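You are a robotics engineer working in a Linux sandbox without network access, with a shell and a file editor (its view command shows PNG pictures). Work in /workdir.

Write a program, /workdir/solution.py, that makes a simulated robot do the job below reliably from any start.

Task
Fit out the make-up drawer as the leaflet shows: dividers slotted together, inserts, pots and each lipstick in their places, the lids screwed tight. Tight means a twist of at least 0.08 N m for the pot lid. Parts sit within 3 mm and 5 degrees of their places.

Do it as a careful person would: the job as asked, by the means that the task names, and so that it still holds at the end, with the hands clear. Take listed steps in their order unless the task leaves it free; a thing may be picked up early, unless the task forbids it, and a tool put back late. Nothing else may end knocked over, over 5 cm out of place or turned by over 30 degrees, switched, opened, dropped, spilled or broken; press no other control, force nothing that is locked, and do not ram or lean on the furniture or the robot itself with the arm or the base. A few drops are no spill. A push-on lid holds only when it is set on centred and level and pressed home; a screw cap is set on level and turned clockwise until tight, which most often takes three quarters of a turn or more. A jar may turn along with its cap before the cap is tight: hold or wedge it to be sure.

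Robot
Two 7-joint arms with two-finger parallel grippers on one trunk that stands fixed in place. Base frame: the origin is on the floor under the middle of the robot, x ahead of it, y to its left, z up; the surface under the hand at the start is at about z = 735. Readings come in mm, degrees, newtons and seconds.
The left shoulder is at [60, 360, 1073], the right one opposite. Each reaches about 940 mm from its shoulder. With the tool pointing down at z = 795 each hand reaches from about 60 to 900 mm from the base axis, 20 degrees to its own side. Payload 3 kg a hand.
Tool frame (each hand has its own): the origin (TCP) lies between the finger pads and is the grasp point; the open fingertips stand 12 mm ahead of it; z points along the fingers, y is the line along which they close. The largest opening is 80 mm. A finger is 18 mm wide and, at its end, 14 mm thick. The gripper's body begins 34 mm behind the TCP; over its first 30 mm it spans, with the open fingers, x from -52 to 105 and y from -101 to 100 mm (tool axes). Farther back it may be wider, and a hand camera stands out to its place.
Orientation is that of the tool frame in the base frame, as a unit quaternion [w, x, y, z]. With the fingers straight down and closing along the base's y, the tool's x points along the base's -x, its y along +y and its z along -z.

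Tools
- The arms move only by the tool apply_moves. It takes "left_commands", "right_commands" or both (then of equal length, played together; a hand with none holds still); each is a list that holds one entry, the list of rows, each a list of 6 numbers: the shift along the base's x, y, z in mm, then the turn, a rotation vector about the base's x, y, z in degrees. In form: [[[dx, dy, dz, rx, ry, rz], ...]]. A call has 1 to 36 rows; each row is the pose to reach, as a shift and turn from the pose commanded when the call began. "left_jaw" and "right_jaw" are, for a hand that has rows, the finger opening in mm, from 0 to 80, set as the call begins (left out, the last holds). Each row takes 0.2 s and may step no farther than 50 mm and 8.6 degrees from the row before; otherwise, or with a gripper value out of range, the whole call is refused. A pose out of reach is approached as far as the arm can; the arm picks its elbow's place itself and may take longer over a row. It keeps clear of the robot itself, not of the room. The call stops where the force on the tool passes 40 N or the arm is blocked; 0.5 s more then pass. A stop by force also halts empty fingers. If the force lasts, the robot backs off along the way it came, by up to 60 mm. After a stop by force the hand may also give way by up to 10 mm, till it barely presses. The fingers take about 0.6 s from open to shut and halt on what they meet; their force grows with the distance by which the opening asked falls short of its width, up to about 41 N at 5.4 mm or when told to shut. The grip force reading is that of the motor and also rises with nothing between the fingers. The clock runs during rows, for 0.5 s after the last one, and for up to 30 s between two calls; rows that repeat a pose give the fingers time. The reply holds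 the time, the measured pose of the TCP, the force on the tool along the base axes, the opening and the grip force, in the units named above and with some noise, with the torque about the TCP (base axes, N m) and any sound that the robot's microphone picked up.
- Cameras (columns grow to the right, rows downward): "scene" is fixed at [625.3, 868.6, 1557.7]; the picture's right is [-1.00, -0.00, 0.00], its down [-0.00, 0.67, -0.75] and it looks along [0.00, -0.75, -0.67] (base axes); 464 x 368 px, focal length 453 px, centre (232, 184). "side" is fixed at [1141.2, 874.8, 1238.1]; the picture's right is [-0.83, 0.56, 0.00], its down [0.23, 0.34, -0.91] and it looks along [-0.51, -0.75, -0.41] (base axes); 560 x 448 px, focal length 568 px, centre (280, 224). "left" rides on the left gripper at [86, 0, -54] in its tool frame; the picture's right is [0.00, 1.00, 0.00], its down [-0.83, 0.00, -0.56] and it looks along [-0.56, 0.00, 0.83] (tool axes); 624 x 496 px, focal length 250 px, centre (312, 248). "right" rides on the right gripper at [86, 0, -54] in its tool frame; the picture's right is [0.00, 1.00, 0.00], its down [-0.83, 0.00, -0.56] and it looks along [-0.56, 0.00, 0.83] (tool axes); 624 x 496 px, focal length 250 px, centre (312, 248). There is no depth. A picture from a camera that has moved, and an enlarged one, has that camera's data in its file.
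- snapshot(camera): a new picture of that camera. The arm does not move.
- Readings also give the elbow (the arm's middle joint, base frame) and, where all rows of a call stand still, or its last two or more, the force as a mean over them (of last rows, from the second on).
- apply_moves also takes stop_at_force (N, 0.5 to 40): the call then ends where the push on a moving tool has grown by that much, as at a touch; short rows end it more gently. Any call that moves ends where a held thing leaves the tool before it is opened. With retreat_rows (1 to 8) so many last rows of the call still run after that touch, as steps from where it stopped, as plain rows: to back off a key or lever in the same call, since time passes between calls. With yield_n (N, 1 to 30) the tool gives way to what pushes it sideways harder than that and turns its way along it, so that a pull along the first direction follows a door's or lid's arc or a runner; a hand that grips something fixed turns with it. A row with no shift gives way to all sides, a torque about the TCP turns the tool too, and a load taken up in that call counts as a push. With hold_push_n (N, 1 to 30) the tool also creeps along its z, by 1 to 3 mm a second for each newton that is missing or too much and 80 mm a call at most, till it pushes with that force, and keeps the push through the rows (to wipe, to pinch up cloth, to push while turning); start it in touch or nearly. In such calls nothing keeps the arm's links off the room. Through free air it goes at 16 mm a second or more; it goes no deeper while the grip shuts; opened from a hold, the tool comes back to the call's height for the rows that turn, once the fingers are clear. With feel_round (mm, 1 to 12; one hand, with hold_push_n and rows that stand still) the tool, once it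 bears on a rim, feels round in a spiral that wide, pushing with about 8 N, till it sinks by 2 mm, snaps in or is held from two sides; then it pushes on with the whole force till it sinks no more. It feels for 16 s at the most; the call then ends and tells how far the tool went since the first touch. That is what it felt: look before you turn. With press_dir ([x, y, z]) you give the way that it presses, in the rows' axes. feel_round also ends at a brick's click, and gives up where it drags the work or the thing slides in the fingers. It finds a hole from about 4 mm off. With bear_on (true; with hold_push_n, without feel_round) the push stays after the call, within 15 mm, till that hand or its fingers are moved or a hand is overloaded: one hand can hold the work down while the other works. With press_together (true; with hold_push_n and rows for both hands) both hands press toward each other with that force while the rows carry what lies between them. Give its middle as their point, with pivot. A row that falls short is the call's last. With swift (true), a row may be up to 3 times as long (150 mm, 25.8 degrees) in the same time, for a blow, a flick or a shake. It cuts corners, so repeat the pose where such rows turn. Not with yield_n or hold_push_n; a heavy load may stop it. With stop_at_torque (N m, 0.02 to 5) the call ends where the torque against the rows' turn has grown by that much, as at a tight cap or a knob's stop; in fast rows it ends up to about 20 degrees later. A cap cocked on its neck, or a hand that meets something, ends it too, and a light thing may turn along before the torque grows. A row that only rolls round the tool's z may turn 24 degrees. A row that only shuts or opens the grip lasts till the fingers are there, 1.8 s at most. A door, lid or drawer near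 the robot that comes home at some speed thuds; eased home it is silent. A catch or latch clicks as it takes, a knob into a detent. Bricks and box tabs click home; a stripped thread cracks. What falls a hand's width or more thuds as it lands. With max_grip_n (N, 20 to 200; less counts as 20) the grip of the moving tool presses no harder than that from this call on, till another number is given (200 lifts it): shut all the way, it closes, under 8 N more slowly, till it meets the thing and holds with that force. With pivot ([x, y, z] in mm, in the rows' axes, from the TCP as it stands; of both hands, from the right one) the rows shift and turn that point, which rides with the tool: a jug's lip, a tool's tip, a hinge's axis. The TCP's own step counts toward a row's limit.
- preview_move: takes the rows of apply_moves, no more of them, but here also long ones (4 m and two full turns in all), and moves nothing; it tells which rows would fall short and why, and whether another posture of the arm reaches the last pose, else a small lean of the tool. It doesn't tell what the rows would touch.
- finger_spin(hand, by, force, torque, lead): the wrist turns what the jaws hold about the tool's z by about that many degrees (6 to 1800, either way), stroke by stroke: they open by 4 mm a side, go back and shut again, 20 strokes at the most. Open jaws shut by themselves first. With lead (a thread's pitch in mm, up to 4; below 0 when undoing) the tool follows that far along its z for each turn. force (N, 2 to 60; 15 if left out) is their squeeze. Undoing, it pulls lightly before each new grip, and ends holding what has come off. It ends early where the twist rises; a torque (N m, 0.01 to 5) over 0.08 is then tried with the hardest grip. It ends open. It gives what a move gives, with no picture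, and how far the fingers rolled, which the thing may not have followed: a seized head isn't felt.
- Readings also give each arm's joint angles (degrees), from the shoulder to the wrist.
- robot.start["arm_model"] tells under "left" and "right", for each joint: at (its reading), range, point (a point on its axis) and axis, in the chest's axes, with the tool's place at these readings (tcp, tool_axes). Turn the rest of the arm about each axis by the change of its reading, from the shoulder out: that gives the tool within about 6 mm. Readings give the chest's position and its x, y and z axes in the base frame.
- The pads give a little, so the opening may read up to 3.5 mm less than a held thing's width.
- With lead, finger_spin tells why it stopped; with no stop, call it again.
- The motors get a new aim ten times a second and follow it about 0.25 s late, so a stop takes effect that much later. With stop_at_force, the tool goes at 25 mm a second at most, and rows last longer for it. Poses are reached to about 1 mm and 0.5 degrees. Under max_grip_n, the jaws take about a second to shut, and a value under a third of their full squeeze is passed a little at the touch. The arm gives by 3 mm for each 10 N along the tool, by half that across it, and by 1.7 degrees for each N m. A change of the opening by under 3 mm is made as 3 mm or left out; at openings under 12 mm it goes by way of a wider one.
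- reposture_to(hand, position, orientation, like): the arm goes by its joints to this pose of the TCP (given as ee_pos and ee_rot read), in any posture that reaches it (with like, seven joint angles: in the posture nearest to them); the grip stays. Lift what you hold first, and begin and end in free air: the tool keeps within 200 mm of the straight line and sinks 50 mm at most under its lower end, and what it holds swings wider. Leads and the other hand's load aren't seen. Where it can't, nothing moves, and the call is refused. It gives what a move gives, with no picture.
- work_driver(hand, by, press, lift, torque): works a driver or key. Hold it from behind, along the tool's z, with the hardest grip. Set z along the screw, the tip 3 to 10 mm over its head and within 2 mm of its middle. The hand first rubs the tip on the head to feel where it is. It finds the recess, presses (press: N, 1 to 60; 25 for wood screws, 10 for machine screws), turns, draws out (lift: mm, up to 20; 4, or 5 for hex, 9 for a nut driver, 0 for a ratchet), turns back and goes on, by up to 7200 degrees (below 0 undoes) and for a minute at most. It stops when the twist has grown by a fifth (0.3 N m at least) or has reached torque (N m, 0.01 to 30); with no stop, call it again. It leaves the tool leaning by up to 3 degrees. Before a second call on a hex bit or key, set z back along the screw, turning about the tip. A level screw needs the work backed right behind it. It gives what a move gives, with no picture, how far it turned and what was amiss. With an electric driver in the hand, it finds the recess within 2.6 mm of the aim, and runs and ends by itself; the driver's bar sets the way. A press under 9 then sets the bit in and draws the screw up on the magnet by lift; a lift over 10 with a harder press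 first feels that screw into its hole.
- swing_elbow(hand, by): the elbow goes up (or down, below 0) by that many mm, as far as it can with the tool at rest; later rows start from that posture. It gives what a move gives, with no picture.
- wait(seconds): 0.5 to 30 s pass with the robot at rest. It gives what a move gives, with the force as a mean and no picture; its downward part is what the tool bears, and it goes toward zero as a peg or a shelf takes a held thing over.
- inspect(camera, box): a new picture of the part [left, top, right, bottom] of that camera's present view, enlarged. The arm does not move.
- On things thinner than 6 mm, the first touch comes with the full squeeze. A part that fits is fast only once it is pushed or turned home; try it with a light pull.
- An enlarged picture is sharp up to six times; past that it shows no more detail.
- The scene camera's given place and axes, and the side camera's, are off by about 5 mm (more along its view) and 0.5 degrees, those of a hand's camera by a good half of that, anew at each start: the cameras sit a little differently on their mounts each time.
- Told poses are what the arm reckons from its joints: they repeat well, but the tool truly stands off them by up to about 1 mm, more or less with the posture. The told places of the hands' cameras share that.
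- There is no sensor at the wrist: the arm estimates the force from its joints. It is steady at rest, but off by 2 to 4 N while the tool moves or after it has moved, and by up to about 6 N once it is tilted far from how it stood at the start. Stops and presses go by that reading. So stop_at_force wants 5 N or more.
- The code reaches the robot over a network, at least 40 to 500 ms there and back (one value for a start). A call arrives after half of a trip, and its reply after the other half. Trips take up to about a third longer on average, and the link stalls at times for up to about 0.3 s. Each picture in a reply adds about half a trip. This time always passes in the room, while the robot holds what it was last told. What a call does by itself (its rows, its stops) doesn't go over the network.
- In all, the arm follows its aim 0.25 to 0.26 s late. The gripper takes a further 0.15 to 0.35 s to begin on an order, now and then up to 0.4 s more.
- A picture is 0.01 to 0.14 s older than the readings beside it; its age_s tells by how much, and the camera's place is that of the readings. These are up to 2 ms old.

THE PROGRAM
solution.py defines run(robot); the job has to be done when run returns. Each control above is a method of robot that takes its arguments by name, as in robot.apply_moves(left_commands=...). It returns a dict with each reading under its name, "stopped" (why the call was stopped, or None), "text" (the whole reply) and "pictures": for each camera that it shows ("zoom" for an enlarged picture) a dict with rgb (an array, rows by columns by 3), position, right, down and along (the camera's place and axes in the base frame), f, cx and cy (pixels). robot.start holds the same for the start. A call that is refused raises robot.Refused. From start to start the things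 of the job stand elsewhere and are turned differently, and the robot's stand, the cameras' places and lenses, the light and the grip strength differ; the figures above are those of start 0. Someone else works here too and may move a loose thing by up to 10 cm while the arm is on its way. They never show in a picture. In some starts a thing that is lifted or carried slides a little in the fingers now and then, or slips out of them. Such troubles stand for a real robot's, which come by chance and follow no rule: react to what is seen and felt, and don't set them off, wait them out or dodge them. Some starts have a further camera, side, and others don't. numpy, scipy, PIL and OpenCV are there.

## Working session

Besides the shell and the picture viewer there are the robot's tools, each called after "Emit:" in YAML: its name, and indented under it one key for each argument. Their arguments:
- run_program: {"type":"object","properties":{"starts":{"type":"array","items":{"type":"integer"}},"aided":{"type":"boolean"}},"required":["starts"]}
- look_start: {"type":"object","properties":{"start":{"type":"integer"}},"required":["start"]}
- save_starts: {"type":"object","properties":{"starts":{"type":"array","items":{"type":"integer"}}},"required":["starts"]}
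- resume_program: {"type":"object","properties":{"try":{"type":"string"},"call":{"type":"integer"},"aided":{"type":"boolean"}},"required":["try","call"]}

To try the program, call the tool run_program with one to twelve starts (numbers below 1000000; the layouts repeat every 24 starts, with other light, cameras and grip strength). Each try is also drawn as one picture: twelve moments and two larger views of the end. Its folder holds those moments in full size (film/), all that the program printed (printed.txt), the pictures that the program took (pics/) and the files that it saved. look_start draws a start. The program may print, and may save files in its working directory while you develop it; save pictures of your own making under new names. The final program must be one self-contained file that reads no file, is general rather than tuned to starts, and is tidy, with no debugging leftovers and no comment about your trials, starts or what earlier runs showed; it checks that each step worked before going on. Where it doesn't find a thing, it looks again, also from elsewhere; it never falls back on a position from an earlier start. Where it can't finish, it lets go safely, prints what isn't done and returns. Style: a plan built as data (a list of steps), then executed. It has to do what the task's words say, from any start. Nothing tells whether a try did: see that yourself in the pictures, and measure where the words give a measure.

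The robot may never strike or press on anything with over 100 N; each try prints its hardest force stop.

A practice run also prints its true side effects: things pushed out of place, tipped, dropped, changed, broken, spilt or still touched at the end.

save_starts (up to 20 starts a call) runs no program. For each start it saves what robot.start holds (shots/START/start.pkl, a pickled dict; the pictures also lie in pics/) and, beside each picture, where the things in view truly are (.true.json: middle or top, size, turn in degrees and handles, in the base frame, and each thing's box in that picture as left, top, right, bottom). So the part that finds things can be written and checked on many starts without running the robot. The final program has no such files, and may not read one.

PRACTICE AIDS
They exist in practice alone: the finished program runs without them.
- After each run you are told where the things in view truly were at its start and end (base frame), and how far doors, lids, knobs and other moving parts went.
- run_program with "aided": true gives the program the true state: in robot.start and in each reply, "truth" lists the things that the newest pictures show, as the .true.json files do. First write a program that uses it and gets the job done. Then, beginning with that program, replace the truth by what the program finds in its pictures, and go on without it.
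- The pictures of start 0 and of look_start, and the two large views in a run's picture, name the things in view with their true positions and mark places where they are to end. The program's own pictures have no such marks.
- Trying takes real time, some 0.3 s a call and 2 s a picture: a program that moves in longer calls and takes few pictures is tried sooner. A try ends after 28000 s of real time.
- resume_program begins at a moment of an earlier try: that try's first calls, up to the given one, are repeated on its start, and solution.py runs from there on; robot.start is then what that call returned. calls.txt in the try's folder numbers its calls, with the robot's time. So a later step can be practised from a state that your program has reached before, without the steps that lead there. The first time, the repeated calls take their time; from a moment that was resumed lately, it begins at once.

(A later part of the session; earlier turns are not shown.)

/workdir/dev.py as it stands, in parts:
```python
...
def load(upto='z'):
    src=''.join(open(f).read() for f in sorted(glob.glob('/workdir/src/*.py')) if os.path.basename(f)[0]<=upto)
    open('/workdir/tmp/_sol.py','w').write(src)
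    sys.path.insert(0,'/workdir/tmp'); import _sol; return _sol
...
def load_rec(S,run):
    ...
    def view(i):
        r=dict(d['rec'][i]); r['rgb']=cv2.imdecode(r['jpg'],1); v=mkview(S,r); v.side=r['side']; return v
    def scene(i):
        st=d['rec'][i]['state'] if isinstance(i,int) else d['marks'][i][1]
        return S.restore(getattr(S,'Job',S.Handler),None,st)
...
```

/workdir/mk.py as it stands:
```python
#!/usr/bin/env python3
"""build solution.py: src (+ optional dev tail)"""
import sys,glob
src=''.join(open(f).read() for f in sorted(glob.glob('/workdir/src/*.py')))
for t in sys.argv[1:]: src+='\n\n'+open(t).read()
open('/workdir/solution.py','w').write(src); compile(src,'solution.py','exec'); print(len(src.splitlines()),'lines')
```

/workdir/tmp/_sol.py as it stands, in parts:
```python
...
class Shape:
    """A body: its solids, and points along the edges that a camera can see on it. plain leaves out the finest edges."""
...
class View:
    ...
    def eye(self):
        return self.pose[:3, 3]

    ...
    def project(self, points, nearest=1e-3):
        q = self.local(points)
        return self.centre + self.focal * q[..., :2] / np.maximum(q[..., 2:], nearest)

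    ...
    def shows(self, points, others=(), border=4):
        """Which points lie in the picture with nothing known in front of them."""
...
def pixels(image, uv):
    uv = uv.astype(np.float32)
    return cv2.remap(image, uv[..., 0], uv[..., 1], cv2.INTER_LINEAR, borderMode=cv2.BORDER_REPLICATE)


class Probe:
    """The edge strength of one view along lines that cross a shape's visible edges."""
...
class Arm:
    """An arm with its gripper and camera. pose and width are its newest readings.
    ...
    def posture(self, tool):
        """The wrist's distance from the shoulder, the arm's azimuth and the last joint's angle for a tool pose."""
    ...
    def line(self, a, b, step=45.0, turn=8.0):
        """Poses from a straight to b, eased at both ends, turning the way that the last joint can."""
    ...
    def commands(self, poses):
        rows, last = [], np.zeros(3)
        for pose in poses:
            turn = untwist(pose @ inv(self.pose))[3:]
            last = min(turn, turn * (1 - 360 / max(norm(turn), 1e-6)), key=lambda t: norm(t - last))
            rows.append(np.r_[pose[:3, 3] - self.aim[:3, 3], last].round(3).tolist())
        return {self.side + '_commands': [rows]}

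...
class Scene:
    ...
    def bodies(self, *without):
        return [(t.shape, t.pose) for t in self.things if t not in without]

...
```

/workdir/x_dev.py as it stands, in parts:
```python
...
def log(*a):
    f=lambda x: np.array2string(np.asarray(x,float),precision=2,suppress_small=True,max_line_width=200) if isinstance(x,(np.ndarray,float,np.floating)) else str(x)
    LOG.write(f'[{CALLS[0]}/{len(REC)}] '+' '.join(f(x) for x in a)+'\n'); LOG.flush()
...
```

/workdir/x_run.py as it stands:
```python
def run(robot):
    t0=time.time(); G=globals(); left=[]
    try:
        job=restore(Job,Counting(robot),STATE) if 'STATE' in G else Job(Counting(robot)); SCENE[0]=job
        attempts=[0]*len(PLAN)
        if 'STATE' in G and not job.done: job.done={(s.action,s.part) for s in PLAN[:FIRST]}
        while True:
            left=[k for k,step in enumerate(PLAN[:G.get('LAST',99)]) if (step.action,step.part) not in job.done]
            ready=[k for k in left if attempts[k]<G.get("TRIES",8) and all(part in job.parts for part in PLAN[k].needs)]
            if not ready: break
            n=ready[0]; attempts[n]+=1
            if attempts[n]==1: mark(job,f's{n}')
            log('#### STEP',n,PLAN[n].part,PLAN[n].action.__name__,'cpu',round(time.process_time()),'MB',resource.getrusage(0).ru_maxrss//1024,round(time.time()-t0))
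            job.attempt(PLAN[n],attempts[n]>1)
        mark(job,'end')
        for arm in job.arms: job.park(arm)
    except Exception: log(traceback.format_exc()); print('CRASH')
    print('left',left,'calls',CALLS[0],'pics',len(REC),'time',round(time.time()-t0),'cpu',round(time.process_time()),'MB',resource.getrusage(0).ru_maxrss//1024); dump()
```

```bash
cd /workdir; head -30 runs/063_start5/log.txt | cut -c1-200; echo ....; grep -E "\] host|sought" runs/063_start5/log.txt | awk '{print}' | head -30 | cut -c1-160; echo; grep -n "STEP 5" -A200 runs/063_start19/log.txt | grep -v -E "watch|\] host |miss |elbow" | cut -c1-200 | head -80
```

```text
[2/0] == mark s0
[2/0] #### STEP 0 drawer survey_table cpu 0 MB 104 2
[77/22] TROUBLE drawer the left camera does not make out the drawer
[78/22] #### STEP 0 drawer survey_table cpu 7 MB 245 70
[100/27] elbow left [-130.9  544.  1264.1] [ -95.   342.8 1360.2]
[155/44] elbow left [-126.1  442.  1327.9] [ -82.1  319.  1363.9]
[158/45] host drawer [-0.19  0.71  0.1   0.04  0.01 -0.09] 0.94 946
[158/45] == mark s1
[158/45] #### STEP 1 back long divider fit_in cpu 39 MB 370 178
[158/45] shift rack [  0. -40.   0.   0.   0.  24.]
[160/45] way short divider left cost 8.53 at [-12.    0.   30.3] pitch 0 stretch [694] 18 None None
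[162/46] host rack [-0.37 -0.39  0.21  0.06  0.02  0.08] 0.85 1320
[162/46] relook short divider [-0.13  0.04  0.   -0.   -0.    0.  ] 1. 168
[163/47]   watch []
[165/48] host rack [-0.29  0.29  0.01  0.04  0.01 -0.02] 0.94 1061
[165/48] relook short divider [ 0.03 -0.04  0.    0.   -0.   -0.04] 1. 166
[166/48] grip short divider [-0.39  0.54 -0.51  0.24 -0.37 -0.01]
[171/49] host rack [-0.51  0.28  0.51 -0.01  0.12 -0.72] 0.74 1352
[172/49] way long divider left cost 5.96 at [-45.    0.   23.3] pitch 0 stretch [672, 705] 13. 13 0.
[174/50] host rack [ 0.24 -0.33  0.19 -0.12  0.   -0.12] 0.79 1239
[174/50] relook long divider [ 0.15  0.    0.   -0.   -0.   -0.1 ] 0.86 285
[175/51]   watch []
[177/52] host rack [ 0.19  0.1   0.28 -0.09 -0.01  0.02] 0.86 985
[177/52] relook long divider [-0.02  0.03 -0.    0.   -0.   -0.01] 0.93 244
[179/52] grip long divider [-1.38  0.32 -0.88  0.19  0.17  0.12]
[185/53] host drawer [ 0.55 -0.75  0.03 -0.14 -0.01  0.07] 0.95 814
[188/53] rim -0.32 [ 0.6 -0.3  1. ]
[191/55] load  [ 0.    0.13  0.18  0.   -0.08  0.12] 0.91 0.53 288 3.6
[191/55] host drawer [-0.4   0.26  0.12 -0.08  0.    0.02] 0.94 953
[191/55] groove [ 0.   -0.02  0.    0.    0.    0.  ] 1. 152
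....
[158/45] host drawer [-0.19  0.71  0.1   0.04  0.01 -0.09] 0.94 946
[162/46] host rack [-0.37 -0.39  0.21  0.06  0.02  0.08] 0.85 1320
[165/48] host rack [-0.29  0.29  0.01  0.04  0.01 -0.02] 0.94 1061
[171/49] host rack [-0.51  0.28  0.51 -0.01  0.12 -0.72] 0.74 1352
[174/50] host rack [ 0.24 -0.33  0.19 -0.12  0.   -0.12] 0.79 1239
[177/52] host rack [ 0.19  0.1   0.28 -0.09 -0.01  0.02] 0.86 985
[185/53] host drawer [ 0.55 -0.75  0.03 -0.14 -0.01  0.07] 0.95 814
[191/55] host drawer [-0.4   0.26  0.12 -0.08  0.    0.02] 0.94 953
[199/56] host drawer [-0.14  0.63 -0.08 -0.02 -0.05 -0.09] 0.82 785
[204/58] host drawer [-0.02  0.18  0.13 -0.1   0.   -0.  ] 0.79 1289
[208/59] host rack [-0.2  -0.07  0.37 -0.07  0.01  0.01] 0.78 1101
[211/61] host rack [ 0.01 -0.03  0.09 -0.07  0.15 -0.01] 0.85 874
[226/62] host drawer [-0.03 -0.08  0.19 -0.05 -0.02  0.01] 0.9 1218
[236/65] sought long divider 0.75 675 tilt 90 lean 0 [  2.25 -13.98  20.68] in drawer [-317.58 -105.24   20.54] in rack [ 5.96 65.33 20.69]
[271/77] host drawer [ 0.18 -0.02  0.35 -0.17  0.04 -0.02] 0.89 1082
[277/79] host drawer [-0.1   0.2   0.37 -0.1  -0.02  0.05] 0.9 1541
[284/80] host drawer [-0.05  0.01  0.22 -0.18 -0.02  0.04] 0.88 1044
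[289/82] host drawer [-0.29  0.1   0.26 -0.25 -0.02  0.  ] 0.88 1949
[294/83] host rack [-0.1   0.1   0.18  0.01 -0.02 -0.  ] 0.83 901
[297/85] host rack [-0.15  0.01  0.46 -0.05 -0.06 -0.05] 0.91 700
[312/86] host drawer [ 0.2  -0.34  0.23 -0.17 -0.08 -0.03] 0.86 1519
[322/89] sought short divider 0.92 413 tilt 90 lean 0 [ 9.01 14.89 21.06] in drawer [-231.62  -87.74   20.9 ] in rack [  0.63 -21.92  20.58]
[325/90] host rack [ 0.06  0.09  0.15  0.15 -0.12 -0.03] 0.81 674
[328/92] host rack [-0.22 -0.01  0.    0.12 -0.08  0.02] 0.75 593
[335/93] host drawer [-0.   -0.58  0.2   0.04 -0.02  0.13] 0.86 1176
[341/95] host drawer [-0.11  0.41 -0.13  0.05 -0.19 -0.17] 0.85 1689
[347/96] host drawer [-0.01 -0.47  0.08 -0.09 -0.16 -0.16] 0.86 1254
[352/98] host drawer [-0.35  0.3   0.01 -0.03 -0.18 -0.04] 0.84 2190
[355/99] host rack [-0.   -0.29  0.47  0.14  0.1   0.19] 0.74 612
[358/101] host rack [ 0.38  0.04  0.37 -0.05  0.02 -0.05] 0.8 499

134:[311/87] #### STEP 5 right short divider fit_in cpu 82 MB 409 459
135-[312/87] way short divider left cost 0. at [-87.5    0.69  14.43] pitch 0 stretch [494] 39.87 None None
136-[312/87] chain 9.15 [('left', array([ 0., -1., -1.]), array([-88.,   1.,  14.]), 0), ('right', array([1., 0., 0.]), array([96.,  0., 14.]), 0), ('left', array([0., 0., 1.]), array([12., -0., 23.])
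137-[314/88] relook short divider [ 0.32  0.15  0.74 -0.68  0.   -0.03] 0.99 134
139-[317/90] relook short divider [ 0.1  -0.1   0.04 -0.05  0.01  0.03] 1. 97
140-[318/90] grip short divider [-0.46  0.24  0.63  0.01  0.42  0.15]
141-[321/90] TROUBLE right short divider the fingers did not get hold of the short divider
142:[322/90] #### STEP 5 right short divider fit_in cpu 87 MB 409 474
145-[334/94] sought short divider 0.73 421 tilt 180 lean 0 [-0.    0.25 24.6 ] in drawer [-233.13   62.51   24.08] in rack [  0.87 -55.93  24.34]
146-[335/94] way short divider left cost 0. at [0.  0.  1.7] pitch 0 stretch [555] 18. None None
147-[335/94] chain 6.58 [('left', array([ 0.,  0., -1.]), array([0., 0., 2.]), 0), ('right', array([-1.,  0.,  0.]), array([-96.,   0.,  14.]), 0), ('left', array([0., 0., 1.]), array([-12.,   0.,  23
148-[337/95] relook short divider [ -2.04   0.4   28.81 179.47  -0.09  -0.38] 1. 141
149-[337/95] TROUBLE right short divider not where it was: short divider
150:[338/95] #### STEP 5 right short divider fit_in cpu 97 MB 435 498
153-[350/99] sought short divider 0.78 421 tilt 180 lean 0 [-0.11 -0.01 24.6 ] in drawer [-233.37   62.33   24.35] in rack [  0.8  -55.86  24.34]
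154-[351/99] way short divider left cost 0. at [0.  0.  1.7] pitch 0 stretch [555] 18. None None
155-[351/99] chain 6.58 [('left', array([ 0.,  0., -1.]), array([0., 0., 2.]), 0), ('right', array([-1.,  0.,  0.]), array([-96.,   0.,  14.]), 0), ('left', array([0., 0., 1.]), array([-12.,   0.,  23
157-[354/100] relook short divider [-1.09  0.26  0.81 -0.46  0.1  -0.03] 0.97 142
159-[357/102] relook short divider [ -0.21  -0.15  27.79 179.93  -0.03  -0.11] 1. 139
160-[357/102] TROUBLE right short divider not where it was: short divider
161:[358/102] #### STEP 5 right short divider fit_in cpu 107 MB 447 527
164-[370/106] sought short divider 0.76 421 tilt 180 lean 0 [-0.99  0.03 24.6 ] in drawer [-233.27   62.38   24.1 ] in rack [  0.69 -55.96  24.34]
165-[371/106] way short divider left cost 0. at [-0.   0.   1.7] pitch 0 stretch [555] 18. None None
166-[371/106] chain 6.58 [('left', array([ 0.,  0., -1.]), array([-0.,  0.,  2.]), 0), ('right', array([-1.,  0.,  0.]), array([-96.,   0.,  14.]), 0), ('left', array([0., 0., 1.]), array([12., -0., 2
167-[373/107] relook short divider [   2.08   -0.27   28.36 -179.44    0.04   -0.15] 1. 141
168-[373/107] TROUBLE right short divider not where it was: short divider
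169:[374/107] #### STEP 5 right short divider fit_in cpu 116 MB 465 552
172-[386/111] sought short divider 0.77 422 tilt 180 lean 0 [-0.01  0.05 24.6 ] in drawer [-233.38   62.29   24.03] in rack [  0.89 -55.74  24.34]
173-[387/111] way short divider left cost 0. at [-0.   0.   1.7] pitch 0 stretch [555] 18. None None
174-[387/111] chain 6.58 [('left', array([ 0.,  0., -1.]), array([-0.,  0.,  2.]), 0), ('right', array([-1.,  0.,  0.]), array([-96.,   0.,  14.]), 0), ('left', array([0., 0., 1.]), array([12., -0., 2
175-[389/112] relook short divider [   1.83   -0.07   27.73 -179.54    0.12   -0.35] 0.99 141
176-[389/112] TROUBLE right short divider not where it was: short divider
177:[390/112] #### STEP 5 right short divider fit_in cpu 125 MB 465 579
180-[402/116] sought short divider 0.79 421 tilt 180 lean 0 [-0.19 -0.14 24.6 ] in drawer [-233.14   62.39   23.91] in rack [  0.74 -55.89  24.34]
181-[403/116] way short divider left cost 0. at [0.  0.  1.7] pitch 0 stretch [555] 18. None None
182-[403/116] chain 6.58 [('left', array([ 0.,  0., -1.]), array([0., 0., 2.]), 0), ('right', array([-1.,  0.,  0.]), array([-96.,   0.,  14.]), 0), ('left', array([0., 0., 1.]), array([-12.,   0.,  2
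183-[405/117] relook short divider [ -2.06   0.4   28.62 179.45  -0.15  -0.38] 0.93 139
184-[405/117] TROUBLE right short divider not where it was: short divider
185:[406/117] #### STEP 5 right short divider fit_in cpu 135 MB 465 598
188-[418/121] sought short divider 0.72 425 tilt 0 lean 0 [ 0.2  -0.01 24.6 ] in drawer [-233.49   62.59   24.49] in rack [  0.96 -55.87  24.34]
189-[419/121] way short divider left cost 0.59 at [12.  -0.  23.3] pitch 0 stretch [547, 400] 18 13 15.
191-[422/122] relook short divider [  0.51  -0.33  27.04 179.55   0.19   0.34] 0.96 144
192-[422/122] TROUBLE right short divider not where it was: short divider
193:[423/122] #### STEP 5 right short divider fit_in cpu 143 MB 465 616
196-[435/126] sought short divider 0.75 425 tilt 0 lean 0 [-0.03  0.05 24.6 ] in drawer [-233.14   62.22   23.93] in rack [  0.81 -55.93  24.34]
197-[436/126] way short divider left cost 0.59 at [12.  -0.  23.3] pitch 0 stretch [547, 400] 18 13 15.
198-[438/127] relook short divider [ 0.65 -0.09 -0.01 -0.55 -0.16  0.06] 0.96 144
200-[441/129] relook short divider [ 0.02 -0.16  0.   -0.15 -0.    0.01] 1. 143
201-[442/129] grip short divider [-0.55  0.65  0.43  0.15  0.03 -0.21]
202-[446/129] EMULATED SLIP short divider at height 48.06 [-0.55  5.97  0.    9.64 -0.6  -0.06]
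203-[447/129] TROUBLE right short divider emulated slip
204-[451/129] LET GO short divider [611.57 680.06 120.55]
205:[451/129] #### STEP 5 right short divider fit_in cpu 151 MB 465 640
208-[463/133] sought short divider 0.83 416 tilt 116 lean 26 [ 2.09  1.17 18.48] in drawer [-240.09   66.15   17.72] in rack [  2.59 -48.4   18.21]
209-[464/133] way short divider left cost 0. at [-87.5    2.42  13.31] pitch 0 stretch [486] 42.02 None None
210-[464/133] chain 9.66 [('left', array([ 0.,  1., -0.]), array([-88.,   2.,  13.]), 0), ('right', array([1., 0., 0.]), array([96.,  0., 14.]), 0), ('left', array([0., 0., 1.]), array([12., -0., 23.]
211-[467/134] relook short divider [ 0.    1.52  0.1   5.16  0.05 -0.15] 0.87 135
213-[470/136] relook short divider [ 0.15 -0.44 -0.29 -1.94 -0.07 -0.06] 0.99 99
214-[471/136] grip short divider [-0.5   0.5   0.26 -0.27  0.    0.04]
215-[475/138] load  [-0.   -0.24 -0.    0.05 -0.   -0.54] 0.86 0.53 158 26.
217-[481/138] meeting [560. 240. 885.] [ 0.21 -0.46 -0.86] [-0.17  0.85 -0.5 ]
218-[483/140] load  [ 0.   -0.1  -0.04  0.07  0.04 -0.31] 0.94 0.5 160 26.
219-[486/141] offered [-0.14  2.85  0.19 -0.15 -0.21 -0.84] 0.81 182
220-[488/142] offered [-2.47 -0.52 -0.1   0.23  0.09 -0.16] 0.75 183
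221-[489/142] grip short divider [-0.15 -0.02 -0.53  0.13 -0.14  0.24]
222-[495/144] load SLID [ 0.   -0.57  0.14 -0.12 -0.23 -0.33] 0.88 0.59 [-0.31 -0.61  0.18 -0.08  0.74 -0.29] 0.87 0.61 282 3.7
223-[519/144] TROUBLE right short divider the hands cannot meet to pass on the short divider
224-[524/144] LET GO short divider [573.33 245.82  57.36]
225:[525/144] #### STEP 5 right short divider fit_in cpu 165 MB 465 706
228-[539/148] sought short divider 0.81 489 tilt 90 lean 0 [-36.6 -92.    2. ] in drawer [295.24 -20.74   2.27] in rack [  65.07 -587.11    2.69]
229-[541/148] way short divider right cost 0. at [87.5 10.8 14. ] pitch 0 stretch [562] 42. None None
230-[541/148] chain 5.37 [('right', array([0., 1., 0.]), array([88., 11., 14.]), 0), ('left', array([0., 0., 1.]), array([-12.,   0.,  23.]), 0)]
231-[544/149] relook short divider [-0.15  0.07  0.18 -2.75 -0.26  0.16] 1. 169
233-[547/151] relook short divider [-0.03  0.12 -0.15  1.17 -0.01  0.02] 1. 117
234-[548/151] grip short divider [-0.33 -0.    0.35  0.02 -0.05 -0.09]
235-[552/153] load SLID [-0.   -0.04  0.24 -0.02 -0.08 -0.04] 0.92 0.61 [ 0.57 -0.35 -0.18 -0.02 -0.36  0.18] 0.91 0.64 172 26.9
236-[558/153] meeting [500. 180. 870.] [-0.62  0.54 -0.56] [ 0.06 -0.69 -0.72]
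237-[560/155] load SLID [-0.   -0.12  0.08 -0.    0.13 -0.03] 0.87 0.58 [ 0.06 -0.12  0.19 -0.02  0.4  -0.06] 0.89 0.58 174 26.9
239-[565/156] offered [ 0.28 -0.33 -0.31 -1.33  0.28 -0.02] 0.85 178
240-[567/157] offered [ 0.07  0.11 -0.09 -0.78 -0.02  0.06] 0.95 184
```

```bash
cd /workdir; for s in 5 6 18; do echo "== $s"; grep -B7 -A4 "has slid" runs/063_start$s/log.txt | cut -c1-170; done; grep -c "has slid" runs/0[456]*/log.txt | grep -v ":0"
```

```text
== 5
[355/99] host rack [-0.   -0.29  0.47  0.14  0.1   0.19] 0.74 612
[355/99] relook short divider [-2.19 -0.3   0.    0.   -0.    0.02] 0.67 169
[356/100]   watch [('short divider', 0.99, 137)]
[358/101] host rack [ 0.38  0.04  0.37 -0.05  0.02 -0.05] 0.8 499
[358/101] relook short divider [-1.25 -0.2   0.    0.   -0.   -0.01] 0.72 148
[359/101] grip short divider [ 0.3  -0.09 -0.25 -0.   -0.28 -0.01]
[364/102] host drawer [ 0.19 -0.28  0.04  0.04 -0.19  0.07] 0.86 1374
[367/102] TROUBLE middle short divider the short divider has slid in the fingers
[372/103] host rack [ 0.14 -0.25 -0.    0.05  0.07  0.02] 0.86 350
[375/103] rim 0.63 [-1.4 -1.   2. ]
[378/105] load  [-0.   -0.01  0.45  0.01  0.    0.02] 0.75 0.49 220 3.2
[378/105] host rack [-0.31  0.05  0.19 -0.02  0.2   0.24] 0.95 488
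== 6
[207/54]   short right [ 0.   -0.66 -0.35] [  0.8   1.6 -62.9]
[208/54]   short right [ 18.12 -26.72   7.09] [ 22.9 203.2 -63.4]
[209/54]   short right [ 18.12 -26.72   7.09] [ 22.8 201.4 -64.2]
[210/54]   short right [ 17.54 -26.48   6.62] [ 23.3 199.9 -64.2]
[214/56] load SLID [-0.   -0.07 -0.44  0.02  0.14  0.45] 0.66 0.45 [ 0.57 -0.02 -2.01 -0.03  4.96  0.44] 0.82 0.52 380 3.1
[218/56] elbow left [ 150.1  648.  1198.1] [ 182.   411.  1372.1]
[220/57] host drawer [-0.41 -0.1   0.37 -0.1   0.01 -0.02] 0.93 1106
[223/57] TROUBLE front long divider the long divider has slid in the fingers
[228/58] host rack [-0.23  0.13  0.3  -0.1   0.07 -0.03] 0.84 816
[231/58] rim 9.02 [ 0.3  2.5 -0.8]
[234/60] load  [-0.    0.   -0.43  0.02  0.13 -0.52] 0.65 0.45 419 3.2
[234/60] host rack [ 0.24 -0.34  0.33 -0.1   0.05 -0.04] 0.9 1165
== 18
[204/54]   short right [ 0.06 -0.77 -0.48] [  1.2   1.6 -66.8]
[205/54]   short right [ 20.37 -27.12   7.57] [  6.  197.4 -67.7]
[206/54]   short right [ 19.65 -26.98   7.56] [  7.1 196.  -67.7]
[207/54]   short right [ 19.54 -27.1    7.09] [  6.7 194.6 -68.8]
[211/56] load SLID [-0.    0.04 -0.66  0.07 -0.03  0.1 ] 0.66 0.47 [-0.17  0.06 -2.87  0.11  2.35  0.09] 0.72 0.54 366 2.9
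[215/56] elbow left [  99.1  659.  1198.1] [ 125.9  402.1 1390. ]
[217/57] host drawer [ 0.42  0.16  0.51  0.12 -0.07 -0.02] 0.87 1101
[220/57] TROUBLE front long divider the long divider has slid in the fingers
[224/57] elbow left [ 277.   359.8 1316.9] [ 256.   380.  1333.8]
[226/58] host rack [ 0.31 -0.15  0.69 -0.06  0.02 -0.05] 0.87 773
[229/58] rim 8.18 [0.6 1.1 0.8]
[232/60] load  [-0.   -0.21  0.09  0.16  0.12 -0.28] 0.61 0.39 416 2.9
runs/062_start53/log.txt:1
runs/063_start18/log.txt:1
runs/063_start5/log.txt:1
runs/063_start6/log.txt:1
```

```bash
cd /workdir; awk -F'[][/]' '$2>=175 && $2<=240' runs/063_start6/log.txt | cut -c1-220; cat x_hold.py mkpic.py show.py; python3 show.py 063_start19 0.75 divider 91 92 93 94 95 96
```

```text
[179/50] load SLID [-0.   -0.14 -0.03 -0.12  0.   -0.19] 0.98 0.76 [-0.05 -0.17 -2.28 -0.1   1.47 -0.19] 0.99 0.77 202 3.4
[185/50] elbow right [ 384.1 -370.  1032.1] [ 384.1 -370.  1032.1]
[187/50] meeting [500. 240. 900.] [ 0.46  0.89 -0.03] [-0.44 -0.9   0.06]
[189/52] load SLID [ 0.   -0.19 -0.08 -0.25 -0.02  0.05] 0.99 0.82 [-0.09 -0.37 -5.96 -0.12  1.95 -0.01] 1. 0.83 214 3.4
[194/53] offered [ 3.74  0.52  0.24 -0.24  3.17  0.01] 0.84 301
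[196/54] offered [ 3.28 -0.22  1.15 -0.35 -4.88 -0.1 ] 0.85 262
[197/54] grip long divider [-0.08  0.02  0.49 -0.12 -0.01  0.07]
[202/54]   short right [ 18.94 -26.02   7.32] [ 22.1 206.7 -66.1]
[203/54]   short right [ 18.94 -26.02   7.32] [ 22.4 205.5 -67.2]
[204/54]   short right [ 18.23 -26.01   7.43] [ 21.7 203.5 -68. ]
[204/54] UNWIND right
[205/54]   short right [-0. -0. -0.] [  0.7   0.5 -65.9]
[206/54]   short right [ 0.36 -0.27 -0.44] [  0.4   0.4 -63.9]
[207/54]   short right [ 0.   -0.66 -0.35] [  0.8   1.6 -62.9]
[208/54]   short right [ 18.12 -26.72   7.09] [ 22.9 203.2 -63.4]
[209/54]   short right [ 18.12 -26.72   7.09] [ 22.8 201.4 -64.2]
[210/54]   short right [ 17.54 -26.48   6.62] [ 23.3 199.9 -64.2]
[214/56] load SLID [-0.   -0.07 -0.44  0.02  0.14  0.45] 0.66 0.45 [ 0.57 -0.02 -2.01 -0.03  4.96  0.44] 0.82 0.52 380 3.1
[218/56] elbow left [ 150.1  648.  1198.1] [ 182.   411.  1372.1]
[220/57] host drawer [-0.41 -0.1   0.37 -0.1   0.01 -0.02] 0.93 1106
[223/57] TROUBLE front long divider the long divider has slid in the fingers
[228/58] host rack [-0.23  0.13  0.3  -0.1   0.07 -0.03] 0.84 816
[231/58] rim 9.02 [ 0.3  2.5 -0.8]
[234/60] load  [-0.    0.   -0.43  0.02  0.13 -0.52] 0.65 0.45 419 3.2
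[234/60] host rack [ 0.24 -0.34  0.33 -0.1   0.05 -0.04] 0.9 1165
[234/60] miss [ 0.29 -4.8   3.09 -0.01 -0.16 -0.53] [-0.25 -0.35  0.05] 2
[235/60] miss [ 0.61 -0.31  0.32 -0.15 -0.16  0.16] [-0.33  0.11  0.3 ] 3
[236/60] miss [ 0.3  -0.05  0.32  0.16  0.2  -0.08] [-0.3   0.2   0.11] 4
[237/60] down -0.78 [-0.27 -0.65 -0.77  0.17  0.09 -0.08] [0.7 0.9 2.3]
[239/60]   short left [-0.  0.  0.] [-0.55 -1.   -2.85]
# resume with a thing in the hand: carry it on to its place
_supply=Job.supply; _carry=Job.carry
def held(job): return next((t for t in job.things if isinstance(t.carrier,Arm)),None)
def supply(self,kind,place): return held(self) or _supply(self,kind,place)
def carry(self,thing,place):
    if not isinstance(thing.carrier,Arm): return _carry(self,thing,place)
    arm=thing.carrier
    grip=min(top_grips(thing.shape,thing.kind.hold),key=lambda g: norm(untwist(thing.gripped@g.pose)))
    thing.local=thing.gripped; thing.way=Way(arm,grip,max(13,grip.width+14)); thing.origin=(arm,arm.pose)
    way=self.onward(thing,thing.way,place)[1]
    if globals().get('TORACK'): raise Trouble('test: back to the rack')
    self.put(thing,place,way)
Job.supply=supply; Job.carry=carry
"""mkpic.py run pic call first last [tails]: like mkres, with the state known at a picture"""
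import sys,pickle,base64,subprocess
run,pic,call,first,last=sys.argv[1:6]
st=pickle.load(open(f'/workdir/runs/{run}/rec.pkl','rb'))['rec'][int(pic)]['state']
open('/workdir/tmp/_state.py','w').write(f'STATE=pickle.loads(base64.b64decode({base64.b64encode(pickle.dumps(st))!r}))\nCALLS[0]={call}\nFIRST={first}\nLAST={last}\n')
subprocess.run(['python3','/workdir/mk.py','/workdir/x_dev.py','/workdir/tmp/_state.py']+sys.argv[6:]+['/workdir/x_run.py'])
"""show.py run scale names i j k ... : pictures i with the state known at that picture"""
from dev import *; S=load()
from mont import montage
run,scale,names=sys.argv[1],float(sys.argv[2]),sys.argv[3]
d,view,scene=load_rec(S,run)
ims=[]
for a in sys.argv[4:]:
    i=int(a); v=view(i); im=draw(S,scene(i),v,None if names=='all' else names.split(',')); cv2.putText(im,a,(5,20),0,.7,(0,255,255),2); ims.append(im)
montage(ims,2 if len(ims)<5 else 3,'/workdir/tmp/a.png',scale)
```

View /workdir/tmp/a.png

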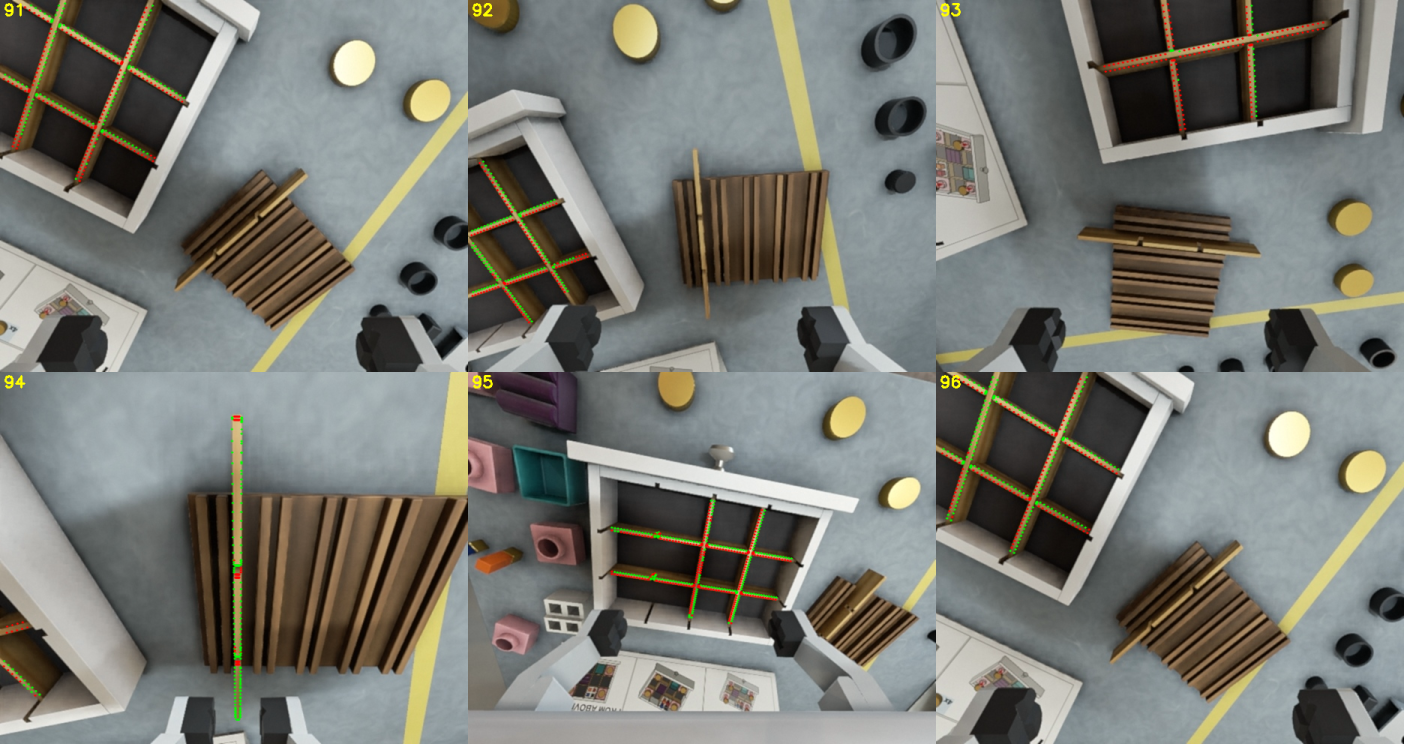

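```bash
cd /workdir; cat > t55.py <<'EOF'
"""notch test on sought dividers"""
from dev import *; S=load(); import re,glob
frame,twist,inv,apply=S.frame,S.twist,S.inv,S.apply
def notch_shape(kind,notches):
    pose=np.eye(4) if kind is S.LONG else twist([0,0,28,180,0,0])
    e=[((x+s*2.25,y,14),(x+s*2.25,y,27)) for x in notches for s in (-1,1) for y in (-2,2)]+[((x+s*2.85,-1.5,27.4),(x+s*2.85,1.5,27.4)) for x in notches for s in (-1,1)]
    return S.Shape(kind.shape.solids,apply(pose,e),1.0)
N={'long divider':notch_shape(S.LONG,(-64,0,64)),'short divider':notch_shape(S.SHORT,(-32,32))}
def strengths(shape,pose,views,others):
    st=[[]]
    for p in (S.Probe(v,shape,pose,1.0,others) for v in views):
        if p.count:
            o=np.arange(-p.half-1,p.half+2)*(p.step/np.hypot(0.5*p.scale,1))[:,None]
            st.append((p.strength*np.exp(-o**2)).max(1))
    st=np.concatenate(st); return st/(st+16)
for f in sorted(glob.glob('runs/0[56]*_start*/log.txt')):
    L=[m for m in re.finditer(r'\[(\d+)/(\d+)\] sought (\w+ divider) ([\d.]+) (\d+) tilt (\d+)',open(f).read()) if float(m[4])>.55]
    if not L: continue
    try: d,view,scene=load_rec(S,f.split('/')[1])
    except Exception: continue
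    for m in L:
        p=int(m[2])
        if p>=len(d['rec']): continue
        sc=scene(p); t=sc.things[-1]
        if t.kind.name!=m[3]: continue
        V=[view(i) for i in range(p-3,p)]; o=sc.bodies(t); mid=frame(0,0,14); out=[]
        for flip in (0,180):
            P=t.pose@mid@twist([0,0,0,flip,0,0])@inv(mid)
            best=max((strengths(N[m[3]],P@frame(x),V,o) for x in (-2,-1,0,1,2)),key=lambda s:s.sum()/(len(s)+1))
            ref=np.mean([strengths(N[m[3]],P@frame(x),V,o).mean() for x in (-20,-12,12,20)])
            out+=[round(best.mean(),2),round(ref,2),len(best)]
        print(f[5:-8],m[1],m[3],m[4],'tilt',m[6],out,'FLIP'*int((out[0]-out[1]-.08)*out[2]<(out[3]-out[4]-.08)*out[5]))
EOF
python3 t55.py 2>&1 | grep -v Warn | tail -70
cat > tmp/prev.py <<'EOF'
def reaches(self, waypoints):
    poses = [p for a, b in zip([self.pose] + waypoints, waypoints) for p in self.line(a, b, 2000, 120)]
    t=self.robot.preview_move(**self.commands(poses[:36]))['text']
    if 'every row is in reach' not in t: log('PREVIEW',self.side,len(poses),waypoints[1][:3,3] if len(waypoints)>1 else '',waypoints[-1][:3,2],[round(x) for x in self.posture(self.pose)],[round(x) for x in self.posture(waypoints[-1])],t[:420].replace('\n',' '))
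    return 'every row is in reach' in t
Arm.reaches=reaches
TRIES=1
EOF
python3 mkpic.py 063_start19 133 463 5 6 tmp/prev.py
```

```text
055_start21 188 long divider 0.84 tilt 0 [np.float64(0.61), np.float64(0.31), 329, np.float64(0.45), np.float64(0.27), 108] 
055_start37 140 long divider 0.84 tilt 0 [np.float64(0.53), np.float64(0.28), 331, np.float64(0.33), np.float64(0.23), 288] 
055_start37 189 long divider 0.79 tilt 59 [np.float64(0.77), np.float64(0.08), 308, np.float64(0.22), np.float64(0.11), 254] 
055_start37 240 long divider 0.9 tilt 0 [np.float64(0.53), np.float64(0.36), 334, np.float64(0.37), np.float64(0.22), 238] 
056_start41 201 long divider 0.9 tilt 0 [np.float64(0.57), np.float64(0.28), 324, np.float64(0.34), np.float64(0.27), 126] 
057_start41 192 long divider 0.8 tilt 83 [np.float64(0.81), np.float64(0.06), 364, np.float64(0.14), np.float64(0.07), 364] 
059_start50 254 short divider 0.96 tilt 120 [np.float64(0.74), np.float64(0.11), 229, np.float64(0.28), np.float64(0.13), 218] 
059_start50 367 short divider 0.91 tilt 90 [np.float64(0.82), np.float64(0.06), 177, np.float64(0.19), np.float64(0.05), 247] 
059_start50 416 short divider 0.96 tilt 120 [np.float64(0.73), np.float64(0.1), 233, np.float64(0.28), np.float64(0.12), 227] 
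059_start50 571 short divider 0.87 tilt 90 [np.float64(0.83), np.float64(0.06), 180, np.float64(0.17), np.float64(0.06), 243] 
059_start50 656 short divider 0.94 tilt 120 [np.float64(0.73), np.float64(0.1), 241, np.float64(0.31), np.float64(0.11), 176] 
059_start50 665 short divider 0.87 tilt 90 [np.float64(0.83), np.float64(0.06), 180, np.float64(0.17), np.float64(0.06), 243] 
059_start50 709 short divider 0.87 tilt 90 [np.float64(0.82), np.float64(0.06), 235, np.float64(0.21), np.float64(0.05), 192] 
059_start50 769 short divider 0.98 tilt 111 [np.float64(0.54), np.float64(0.07), 130, np.float64(0.08), np.float64(0.07), 129] 
059_start51 110 long divider 0.89 tilt 0 [np.float64(0.53), np.float64(0.45), 344, np.float64(0.48), np.float64(0.28), 127] FLIP
063_start12 146 long divider 0.76 tilt 94 [np.float64(0.73), np.float64(0.05), 352, np.float64(0.14), np.float64(0.04), 364] 
063_start12 255 short divider 0.74 tilt 90 [np.float64(0.73), np.float64(0.05), 156, np.float64(0.1), np.float64(0.05), 236] 
063_start18 141 long divider 0.8 tilt 90 [np.float64(0.79), np.float64(0.07), 306, np.float64(0.15), np.float64(0.06), 283] 
063_start18 306 short divider 0.91 tilt 0 [np.float64(0.48), np.float64(0.29), 166, np.float64(0.4), np.float64(0.31), 231] 
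063_start18 393 short divider 0.8 tilt 62 [np.float64(0.74), np.float64(0.08), 220, np.float64(0.12), np.float64(0.06), 216] 
063_start18 417 short divider 0.77 tilt 0 [np.float64(0.57), np.float64(0.41), 166, np.float64(0.48), np.float64(0.42), 236] 
063_start19 147 long divider 0.84 tilt 96 [np.float64(0.76), np.float64(0.05), 296, np.float64(0.12), np.float64(0.04), 365] 
063_start19 253 short divider 0.73 tilt 119 [np.float64(0.68), np.float64(0.07), 223, np.float64(0.23), np.float64(0.12), 220] 
063_start19 334 short divider 0.73 tilt 180 [np.float64(0.56), np.float64(0.44), 244, np.float64(0.44), np.float64(0.36), 167] 
063_start19 350 short divider 0.78 tilt 180 [np.float64(0.58), np.float64(0.45), 244, np.float64(0.44), np.float64(0.37), 167] 
063_start19 370 short divider 0.76 tilt 180 [np.float64(0.6), np.float64(0.45), 244, np.float64(0.46), np.float64(0.37), 168] 
063_start19 386 short divider 0.77 tilt 180 [np.float64(0.57), np.float64(0.45), 244, np.float64(0.45), np.float64(0.37), 167] 
063_start19 402 short divider 0.79 tilt 180 [np.float64(0.58), np.float64(0.45), 244, np.float64(0.44), np.float64(0.36), 168] 
063_start19 418 short divider 0.72 tilt 0 [np.float64(0.45), np.float64(0.37), 168, np.float64(0.57), np.float64(0.44), 244] FLIP
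063_start19 435 short divider 0.75 tilt 0 [np.float64(0.46), np.float64(0.37), 167, np.float64(0.57), np.float64(0.45), 243] FLIP
063_start19 463 short divider 0.83 tilt 116 [np.float64(0.71), np.float64(0.05), 223, np.float64(0.14), np.float64(0.07), 236] 
063_start19 539 short divider 0.81 tilt 90 [np.float64(0.68), np.float64(0.04), 247, np.float64(0.09), np.float64(0.04), 247] 
063_start2 160 long divider 0.83 tilt 90 [np.float64(0.83), np.float64(0.06), 332, np.float64(0.19), np.float64(0.04), 302] 
063_start2 273 short divider 0.82 tilt 112 [np.float64(0.73), np.float64(0.07), 232, np.float64(0.17), np.float64(0.09), 239] 
063_start2 361 short divider 0.95 tilt 120 [np.float64(0.76), np.float64(0.1), 227, np.float64(0.28), np.float64(0.1), 223] 
063_start2 391 short divider 0.85 tilt 180 [np.float64(0.65), np.float64(0.58), 251, np.float64(0.64), np.float64(0.53), 159] FLIP
063_start22 155 long divider 0.66 tilt 110 [np.float64(0.71), np.float64(0.07), 336, np.float64(0.12), np.float64(0.07), 285] 
063_start22 240 short divider 0.68 tilt 90 [np.float64(0.73), np.float64(0.06), 157, np.float64(0.13), np.float64(0.06), 192] 
063_start22 375 short divider 0.82 tilt 0 [np.float64(0.46), np.float64(0.26), 48, np.float64(0.34), np.float64(0.28), 210] 
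063_start5 236 long divider 0.75 tilt 90 [np.float64(0.83), np.float64(0.08), 335, np.float64(0.18), np.float64(0.05), 272] 
063_start5 322 short divider 0.92 tilt 90 [np.float64(0.83), np.float64(0.05), 179, np.float64(0.16), np.float64(0.05), 243] 
063_start5 482 short divider 0.96 tilt 8 [np.float64(0.53), np.float64(0.2), 181, np.float64(0.32), np.float64(0.26), 244] 
063_start6 145 long divider 0.83 tilt 90 [np.float64(0.82), np.float64(0.06), 349, np.float64(0.18), np.float64(0.05), 273] 
063_start6 303 short divider 0.93 tilt 90 [np.float64(0.84), np.float64(0.05), 162, np.float64(0.18), np.float64(0.05), 243] 
063_start7 141 long divider 0.69 tilt 90 [np.float64(0.69), np.float64(0.07), 358, np.float64(0.18), np.float64(0.05), 360] 
063_start7 225 short divider 0.8 tilt 90 [np.float64(0.83), np.float64(0.05), 195, np.float64(0.14), np.float64(0.05), 191] 
063_start7 347 short divider 0.85 tilt 1 [np.float64(0.41), np.float64(0.14), 176, np.float64(0.32), np.float64(0.27), 234] 
063_start7 391 short divider 0.9 tilt 8 [np.float64(0.37), np.float64(0.18), 178, np.float64(0.28), np.float64(0.26), 236] 
2398 lines
```

Emit:
resume_program:
  try: "063_start19"
  call: 463

```text
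start 19: the program ran to its end; ended at 861 s after 71 calls; force stops 0; side effects: none; picture: runs/064_start19/film.png
truly, at the start (base frame, mm): make-up drawer middle [526.0, 443.0, 769.0], turned -90.0 degrees; long divider middle [645.0, 798.0, 759.0], turned -16.0 degrees; long divider middle [635.0, 764.0, 759.0], turned -16.0 degrees; short divider middle [625.0, 730.0, 759.0], turned -16.0 degrees; short divider middle [616.0, 697.0, 759.0], turned -16.0 degrees; short divider middle [606.0, 663.0, 759.0], turned -16.0 degrees; lipstick stand middle [669.0, 249.0, 755.0], turned -89.0 degrees; ring pad middle [381.0, 241.0, 755.0], turned 85.0 degrees; pin caddy middle [465.0, 246.0, 754.0], turned -90.0 degrees; red lipstick middle [319.0, 321.0, 760.0], turned 172.0 degrees; orange lipstick middle [589.0, 163.0, 760.0], turned -27.0 degrees; black lipstick middle [391.0, 104.0, 760.0], turned 100.0 degrees; blue lipstick middle [584.0, 112.0, 760.0], turned 122.0 degrees; square pot middle [363.0, 159.0, 753.0], turned -92.0 degrees; square pot middle [466.0, 154.0, 753.0], turned -96.0 degrees; square pot middle [554.0, 239.0, 753.0], turned -87.0 degrees
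truly, at the end (base frame, mm): make-up drawer middle [526.0, 443.0, 769.0], turned -90.0 degrees; long divider middle [579.0, 443.0, 755.0], turned -90.0 degrees; long divider middle [515.0, 443.0, 755.0], turned 90.0 degrees; short divider middle [548.0, 507.0, 755.0], turned 0.0 degrees; short divider middle [547.0, 443.0, 755.0], turned -1.0 degrees; short divider middle [543.0, 192.0, 764.0], turned -90.0 degrees; lipstick stand middle [669.0, 249.0, 755.0], turned -89.0 degrees; ring pad middle [381.0, 241.0, 755.0], turned 85.0 degrees; pin caddy middle [465.0, 246.0, 754.0], turned -90.0 degrees; red lipstick middle [319.0, 321.0, 760.0], turned 172.0 degrees; orange lipstick middle [589.0, 163.0, 760.0], turned -27.0 degrees; black lipstick middle [391.0, 104.0, 760.0], turned 100.0 degrees; blue lipstick middle [584.0, 112.0, 760.0], turned 122.0 degrees; square pot middle [363.0, 159.0, 753.0], turned -92.0 degrees; square pot middle [466.0, 154.0, 753.0], turned -96.0 degrees; square pot middle [554.0, 239.0, 753.0], turned -87.0 degrees
right short divider: the hands cannot meet to pass on the short divider
left [5] calls 534 pics 12 time 64 cpu 7 MB 131
```

```bash
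cd /workdir; grep -E "PREVIEW|meeting|chain|short " runs/064_start19/log.txt | grep -v relook | cut -c1-420 | head -16
```

```text
[467/0] #### STEP 5 right short divider fit_in cpu 1 MB 101 2
[468/0] way short divider left cost 0. at [-87.5    2.42  13.31] pitch 0 stretch [486] 42.02 None None
[468/0] chain 9.66 [('left', array([ 0.,  1., -0.]), array([-88.,   2.,  13.]), 0), ('right', array([1., 0., 0.]), array([96.,  0., 14.]), 0), ('left', array([0., 0., 1.]), array([12., -0., 23.]), 0)]
[477/4] grip short divider [-0.78 -0.51  0.2  -0.16 -0.14 -0.13]
[487/6] meeting [560. 240. 885.] [ 0.21 -0.47 -0.86] [-0.17  0.85 -0.5 ]
[495/10] grip short divider [-0.17  0.64 -0.52 -0.04  0.06 -0.25]
[503/12] PREVIEW right 8 [360.32 210.42 902.51] [ 0.82  0.3  -0.49] [572, 32, -18] [370, 93, -132] right hand would fall short: row 2, 3, 4 (row 2: the arm is stretched; short by 53.0 mm and 57.0 degrees; another posture of the arm reaches the last pose)
[504/12] PREVIEW right 8 [412.48 218.26 936.73] [ 0.9   0.22 -0.38] [572, 32, -18] [408, 90, -135] right hand would fall short: row 2, 3, 4, 5, 6, 7, 8 (row 2: the arm is stretched; short by 51.0 mm and 68.0 degrees; another posture of the arm reaches the last pose)
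[505/12] PREVIEW right 8 [412.48 158.26 906.73] [ 0.9   0.22 -0.38] [572, 32, -18] [349, 91, -134] right hand would fall short: row 2, 3, 4, 5, 6, 7, 8 (row 2: the arm is stretched; short by 45.0 mm and 65.0 degrees; another posture of the arm reaches the last pose)
[506/12] PREVIEW right 8 [472.48 218.26 921.73] [ 0.9   0.22 -0.38] [572, 32, -18] [414, 84, -141] right hand would fall short: row 2, 3, 4, 5, 6, 7, 8 (row 2: the arm is stretched; short by 39.0 mm and 73.0 degrees; another posture of the arm reaches the last pose)
[507/12] PREVIEW right 8 [360.32 270.42 917.51] [ 0.82  0.3  -0.49] [572, 32, -18] [431, 93, -132] right hand would fall short: row 2, 3, 4, 5, 6, 7, 8 (row 2: the arm is stretched; short by 63.0 mm and 61.0 degrees; no clear posture reaches the last pose from here; it does with the tool turned by [7.0, 2.0, 13.0] degrees about the base axes)
[508/12] PREVIEW right 8 [309.87 260.87 955.06] [ 0.72  0.39 -0.57] [572, 32, -18] [393, 94, -131] right hand would fall short: row 2, 3, 4, 5, 6, 7, 8 (row 2: the arm is stretched; short by 60.0 mm and 47.0 degrees; no clear posture reaches the last pose from here; it does with the tool turned by [9.0, 0.0, 12.0] degrees about the base axes)
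[509/12] PREVIEW right 8 [360.32 330.42 917.51] [ 0.82  0.3  -0.49] [572, 32, -18] [491, 92, -133] right hand would fall short: row 2, 3, 4, 5, 6, 7, 8 (row 2: the arm is stretched; short by 77.0 mm and 65.0 degrees; no clear posture reaches the last pose from here)
[510/12] PREVIEW right 8 [380.47 190.26 943.86] [ 0.61  0.5  -0.61] [572, 32, -18] [299, 77, -148] right hand would fall short: row 2 (row 2: the arm is stretched; short by 28.0 mm and 32.0 degrees; another posture of the arm reaches the last pose)
[511/12] PREVIEW right 8 [412.48 278.26 936.73] [ 0.9   0.22 -0.38] [572, 32, -18] [468, 90, -135] right hand would fall short: row 2, 3, 4, 5, 6, 7, 8 (row 2: the arm is stretched; short by 62.0 mm and 71.0 degrees; no clear posture reaches the last pose from here)
[512/12] PREVIEW right 8 [360.32 390.42 917.51] [ 0.82  0.3  -0.49] [572, 32, -18] [550, 92, -133] right hand would fall short: row 2, 3, 4, 5, 6, 7, 8 (row 2: the arm is stretched; short by 92.0 mm and 68.0 degrees; no clear posture reaches the last pose from here)
```

```bash
cd /workdir; cat > t56.py <<'EOF'
"""notch test on sought dividers: colour gaps"""
from dev import *; S=load(); import re,glob
frame,twist,inv,apply=S.frame,S.twist,S.inv,S.apply; norm=np.linalg.norm
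def gaps(kind,pose,views,others,V=False):
    notches,edge,inward=((-64,0,64),28,-1) if kind is S.LONG else ((-32,32),0,1)
    xs=np.arange(-85,86); total=0
    for view in views:
        eye=apply(inv(pose),view.eye); eye=(eye-[0,0,14])/norm(eye)
        for y,z,facing in [(0,edge,-inward*eye[2])]+[(2*np.sign(eye[1]),edge+inward*d,abs(eye[1])) for d in (3,7,11)]:
            pts=apply(pose,[(x,y,z) for x in xs]); seen=view.shows(pts,others)
            c=S.pixels(view.tone,view.project(pts)[None])[0]
            d=np.minimum(norm(c[6:-6]-c[:-12],axis=1),norm(c[6:-6]-c[12:],axis=1)); d=d/(d+16); ok=seen[6:-6]&seen[:-12]&seen[12:]
            at=(abs(xs[6:-6,None]-np.array(notches)).min(1)<=1)
            if facing>0 and (ok&at).any() and (ok&~at).any():
                total+=facing*((d[ok&at]-d[ok&~at].mean()-0.1).sum())/len(notches)/3
    return total/len(views)
for f in sorted(glob.glob('runs/0[56]*_start*/log.txt')):
    L=[m for m in re.finditer(r'\[(\d+)/(\d+)\] sought (\w+ divider) ([\d.]+) (\d+) tilt (\d+)',open(f).read()) if float(m[4])>.55]
    if not L: continue
    try: d,view,scene=load_rec(S,f.split('/')[1])
    except Exception: continue
    for m in L:
        p=int(m[2])
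        if p>=len(d['rec']): continue
        sc=scene(p); t=sc.things[-1]
        if t.kind.name!=m[3]: continue
        V=[view(i) for i in range(p-3,p)]; o=sc.bodies(t); mid=frame(0,0,14)
        out=[round(float(gaps(t.kind,t.pose@mid@twist([0,0,0,flip,0,0])@inv(mid),V,o)),2) for flip in (0,180)]
        if 45<int(m[6])<135 and out[0]-out[1]>.5: continue
        print(f[5:-8],m[1],m[3],m[4],'tilt',m[6],out,'FLIP'*int(out[0]<out[1]))
EOF
python3 t56.py 2>&1 | grep -v Warn | tail -70
```

```text
055_start21 188 long divider 0.84 tilt 0 [0.91, 0.04] 
055_start37 140 long divider 0.84 tilt 0 [0.88, -0.03] 
055_start37 240 long divider 0.9 tilt 0 [0.79, -0.09] 
056_start41 201 long divider 0.9 tilt 0 [0.71, -0.02] 
059_start51 110 long divider 0.89 tilt 0 [0.69, 0.01] 
063_start18 306 short divider 0.91 tilt 0 [0.28, -0.16] 
063_start18 417 short divider 0.77 tilt 0 [0.18, -0.12] 
063_start19 334 short divider 0.73 tilt 180 [0.82, -0.07] 
063_start19 350 short divider 0.78 tilt 180 [0.82, -0.03] 
063_start19 370 short divider 0.76 tilt 180 [0.76, -0.06] 
063_start19 386 short divider 0.77 tilt 180 [0.76, -0.04] 
063_start19 402 short divider 0.79 tilt 180 [0.81, -0.06] 
063_start19 418 short divider 0.72 tilt 0 [-0.05, 0.77] FLIP
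063_start19 435 short divider 0.75 tilt 0 [-0.06, 0.8] FLIP
063_start2 391 short divider 0.85 tilt 180 [0.78, -0.03] 
063_start22 375 short divider 0.82 tilt 0 [0.14, -0.15] 
063_start5 482 short divider 0.96 tilt 8 [0.39, -0.12] 
063_start7 347 short divider 0.85 tilt 1 [0.38, -0.11] 
063_start7 391 short divider 0.9 tilt 8 [0.3, -0.13] 
```

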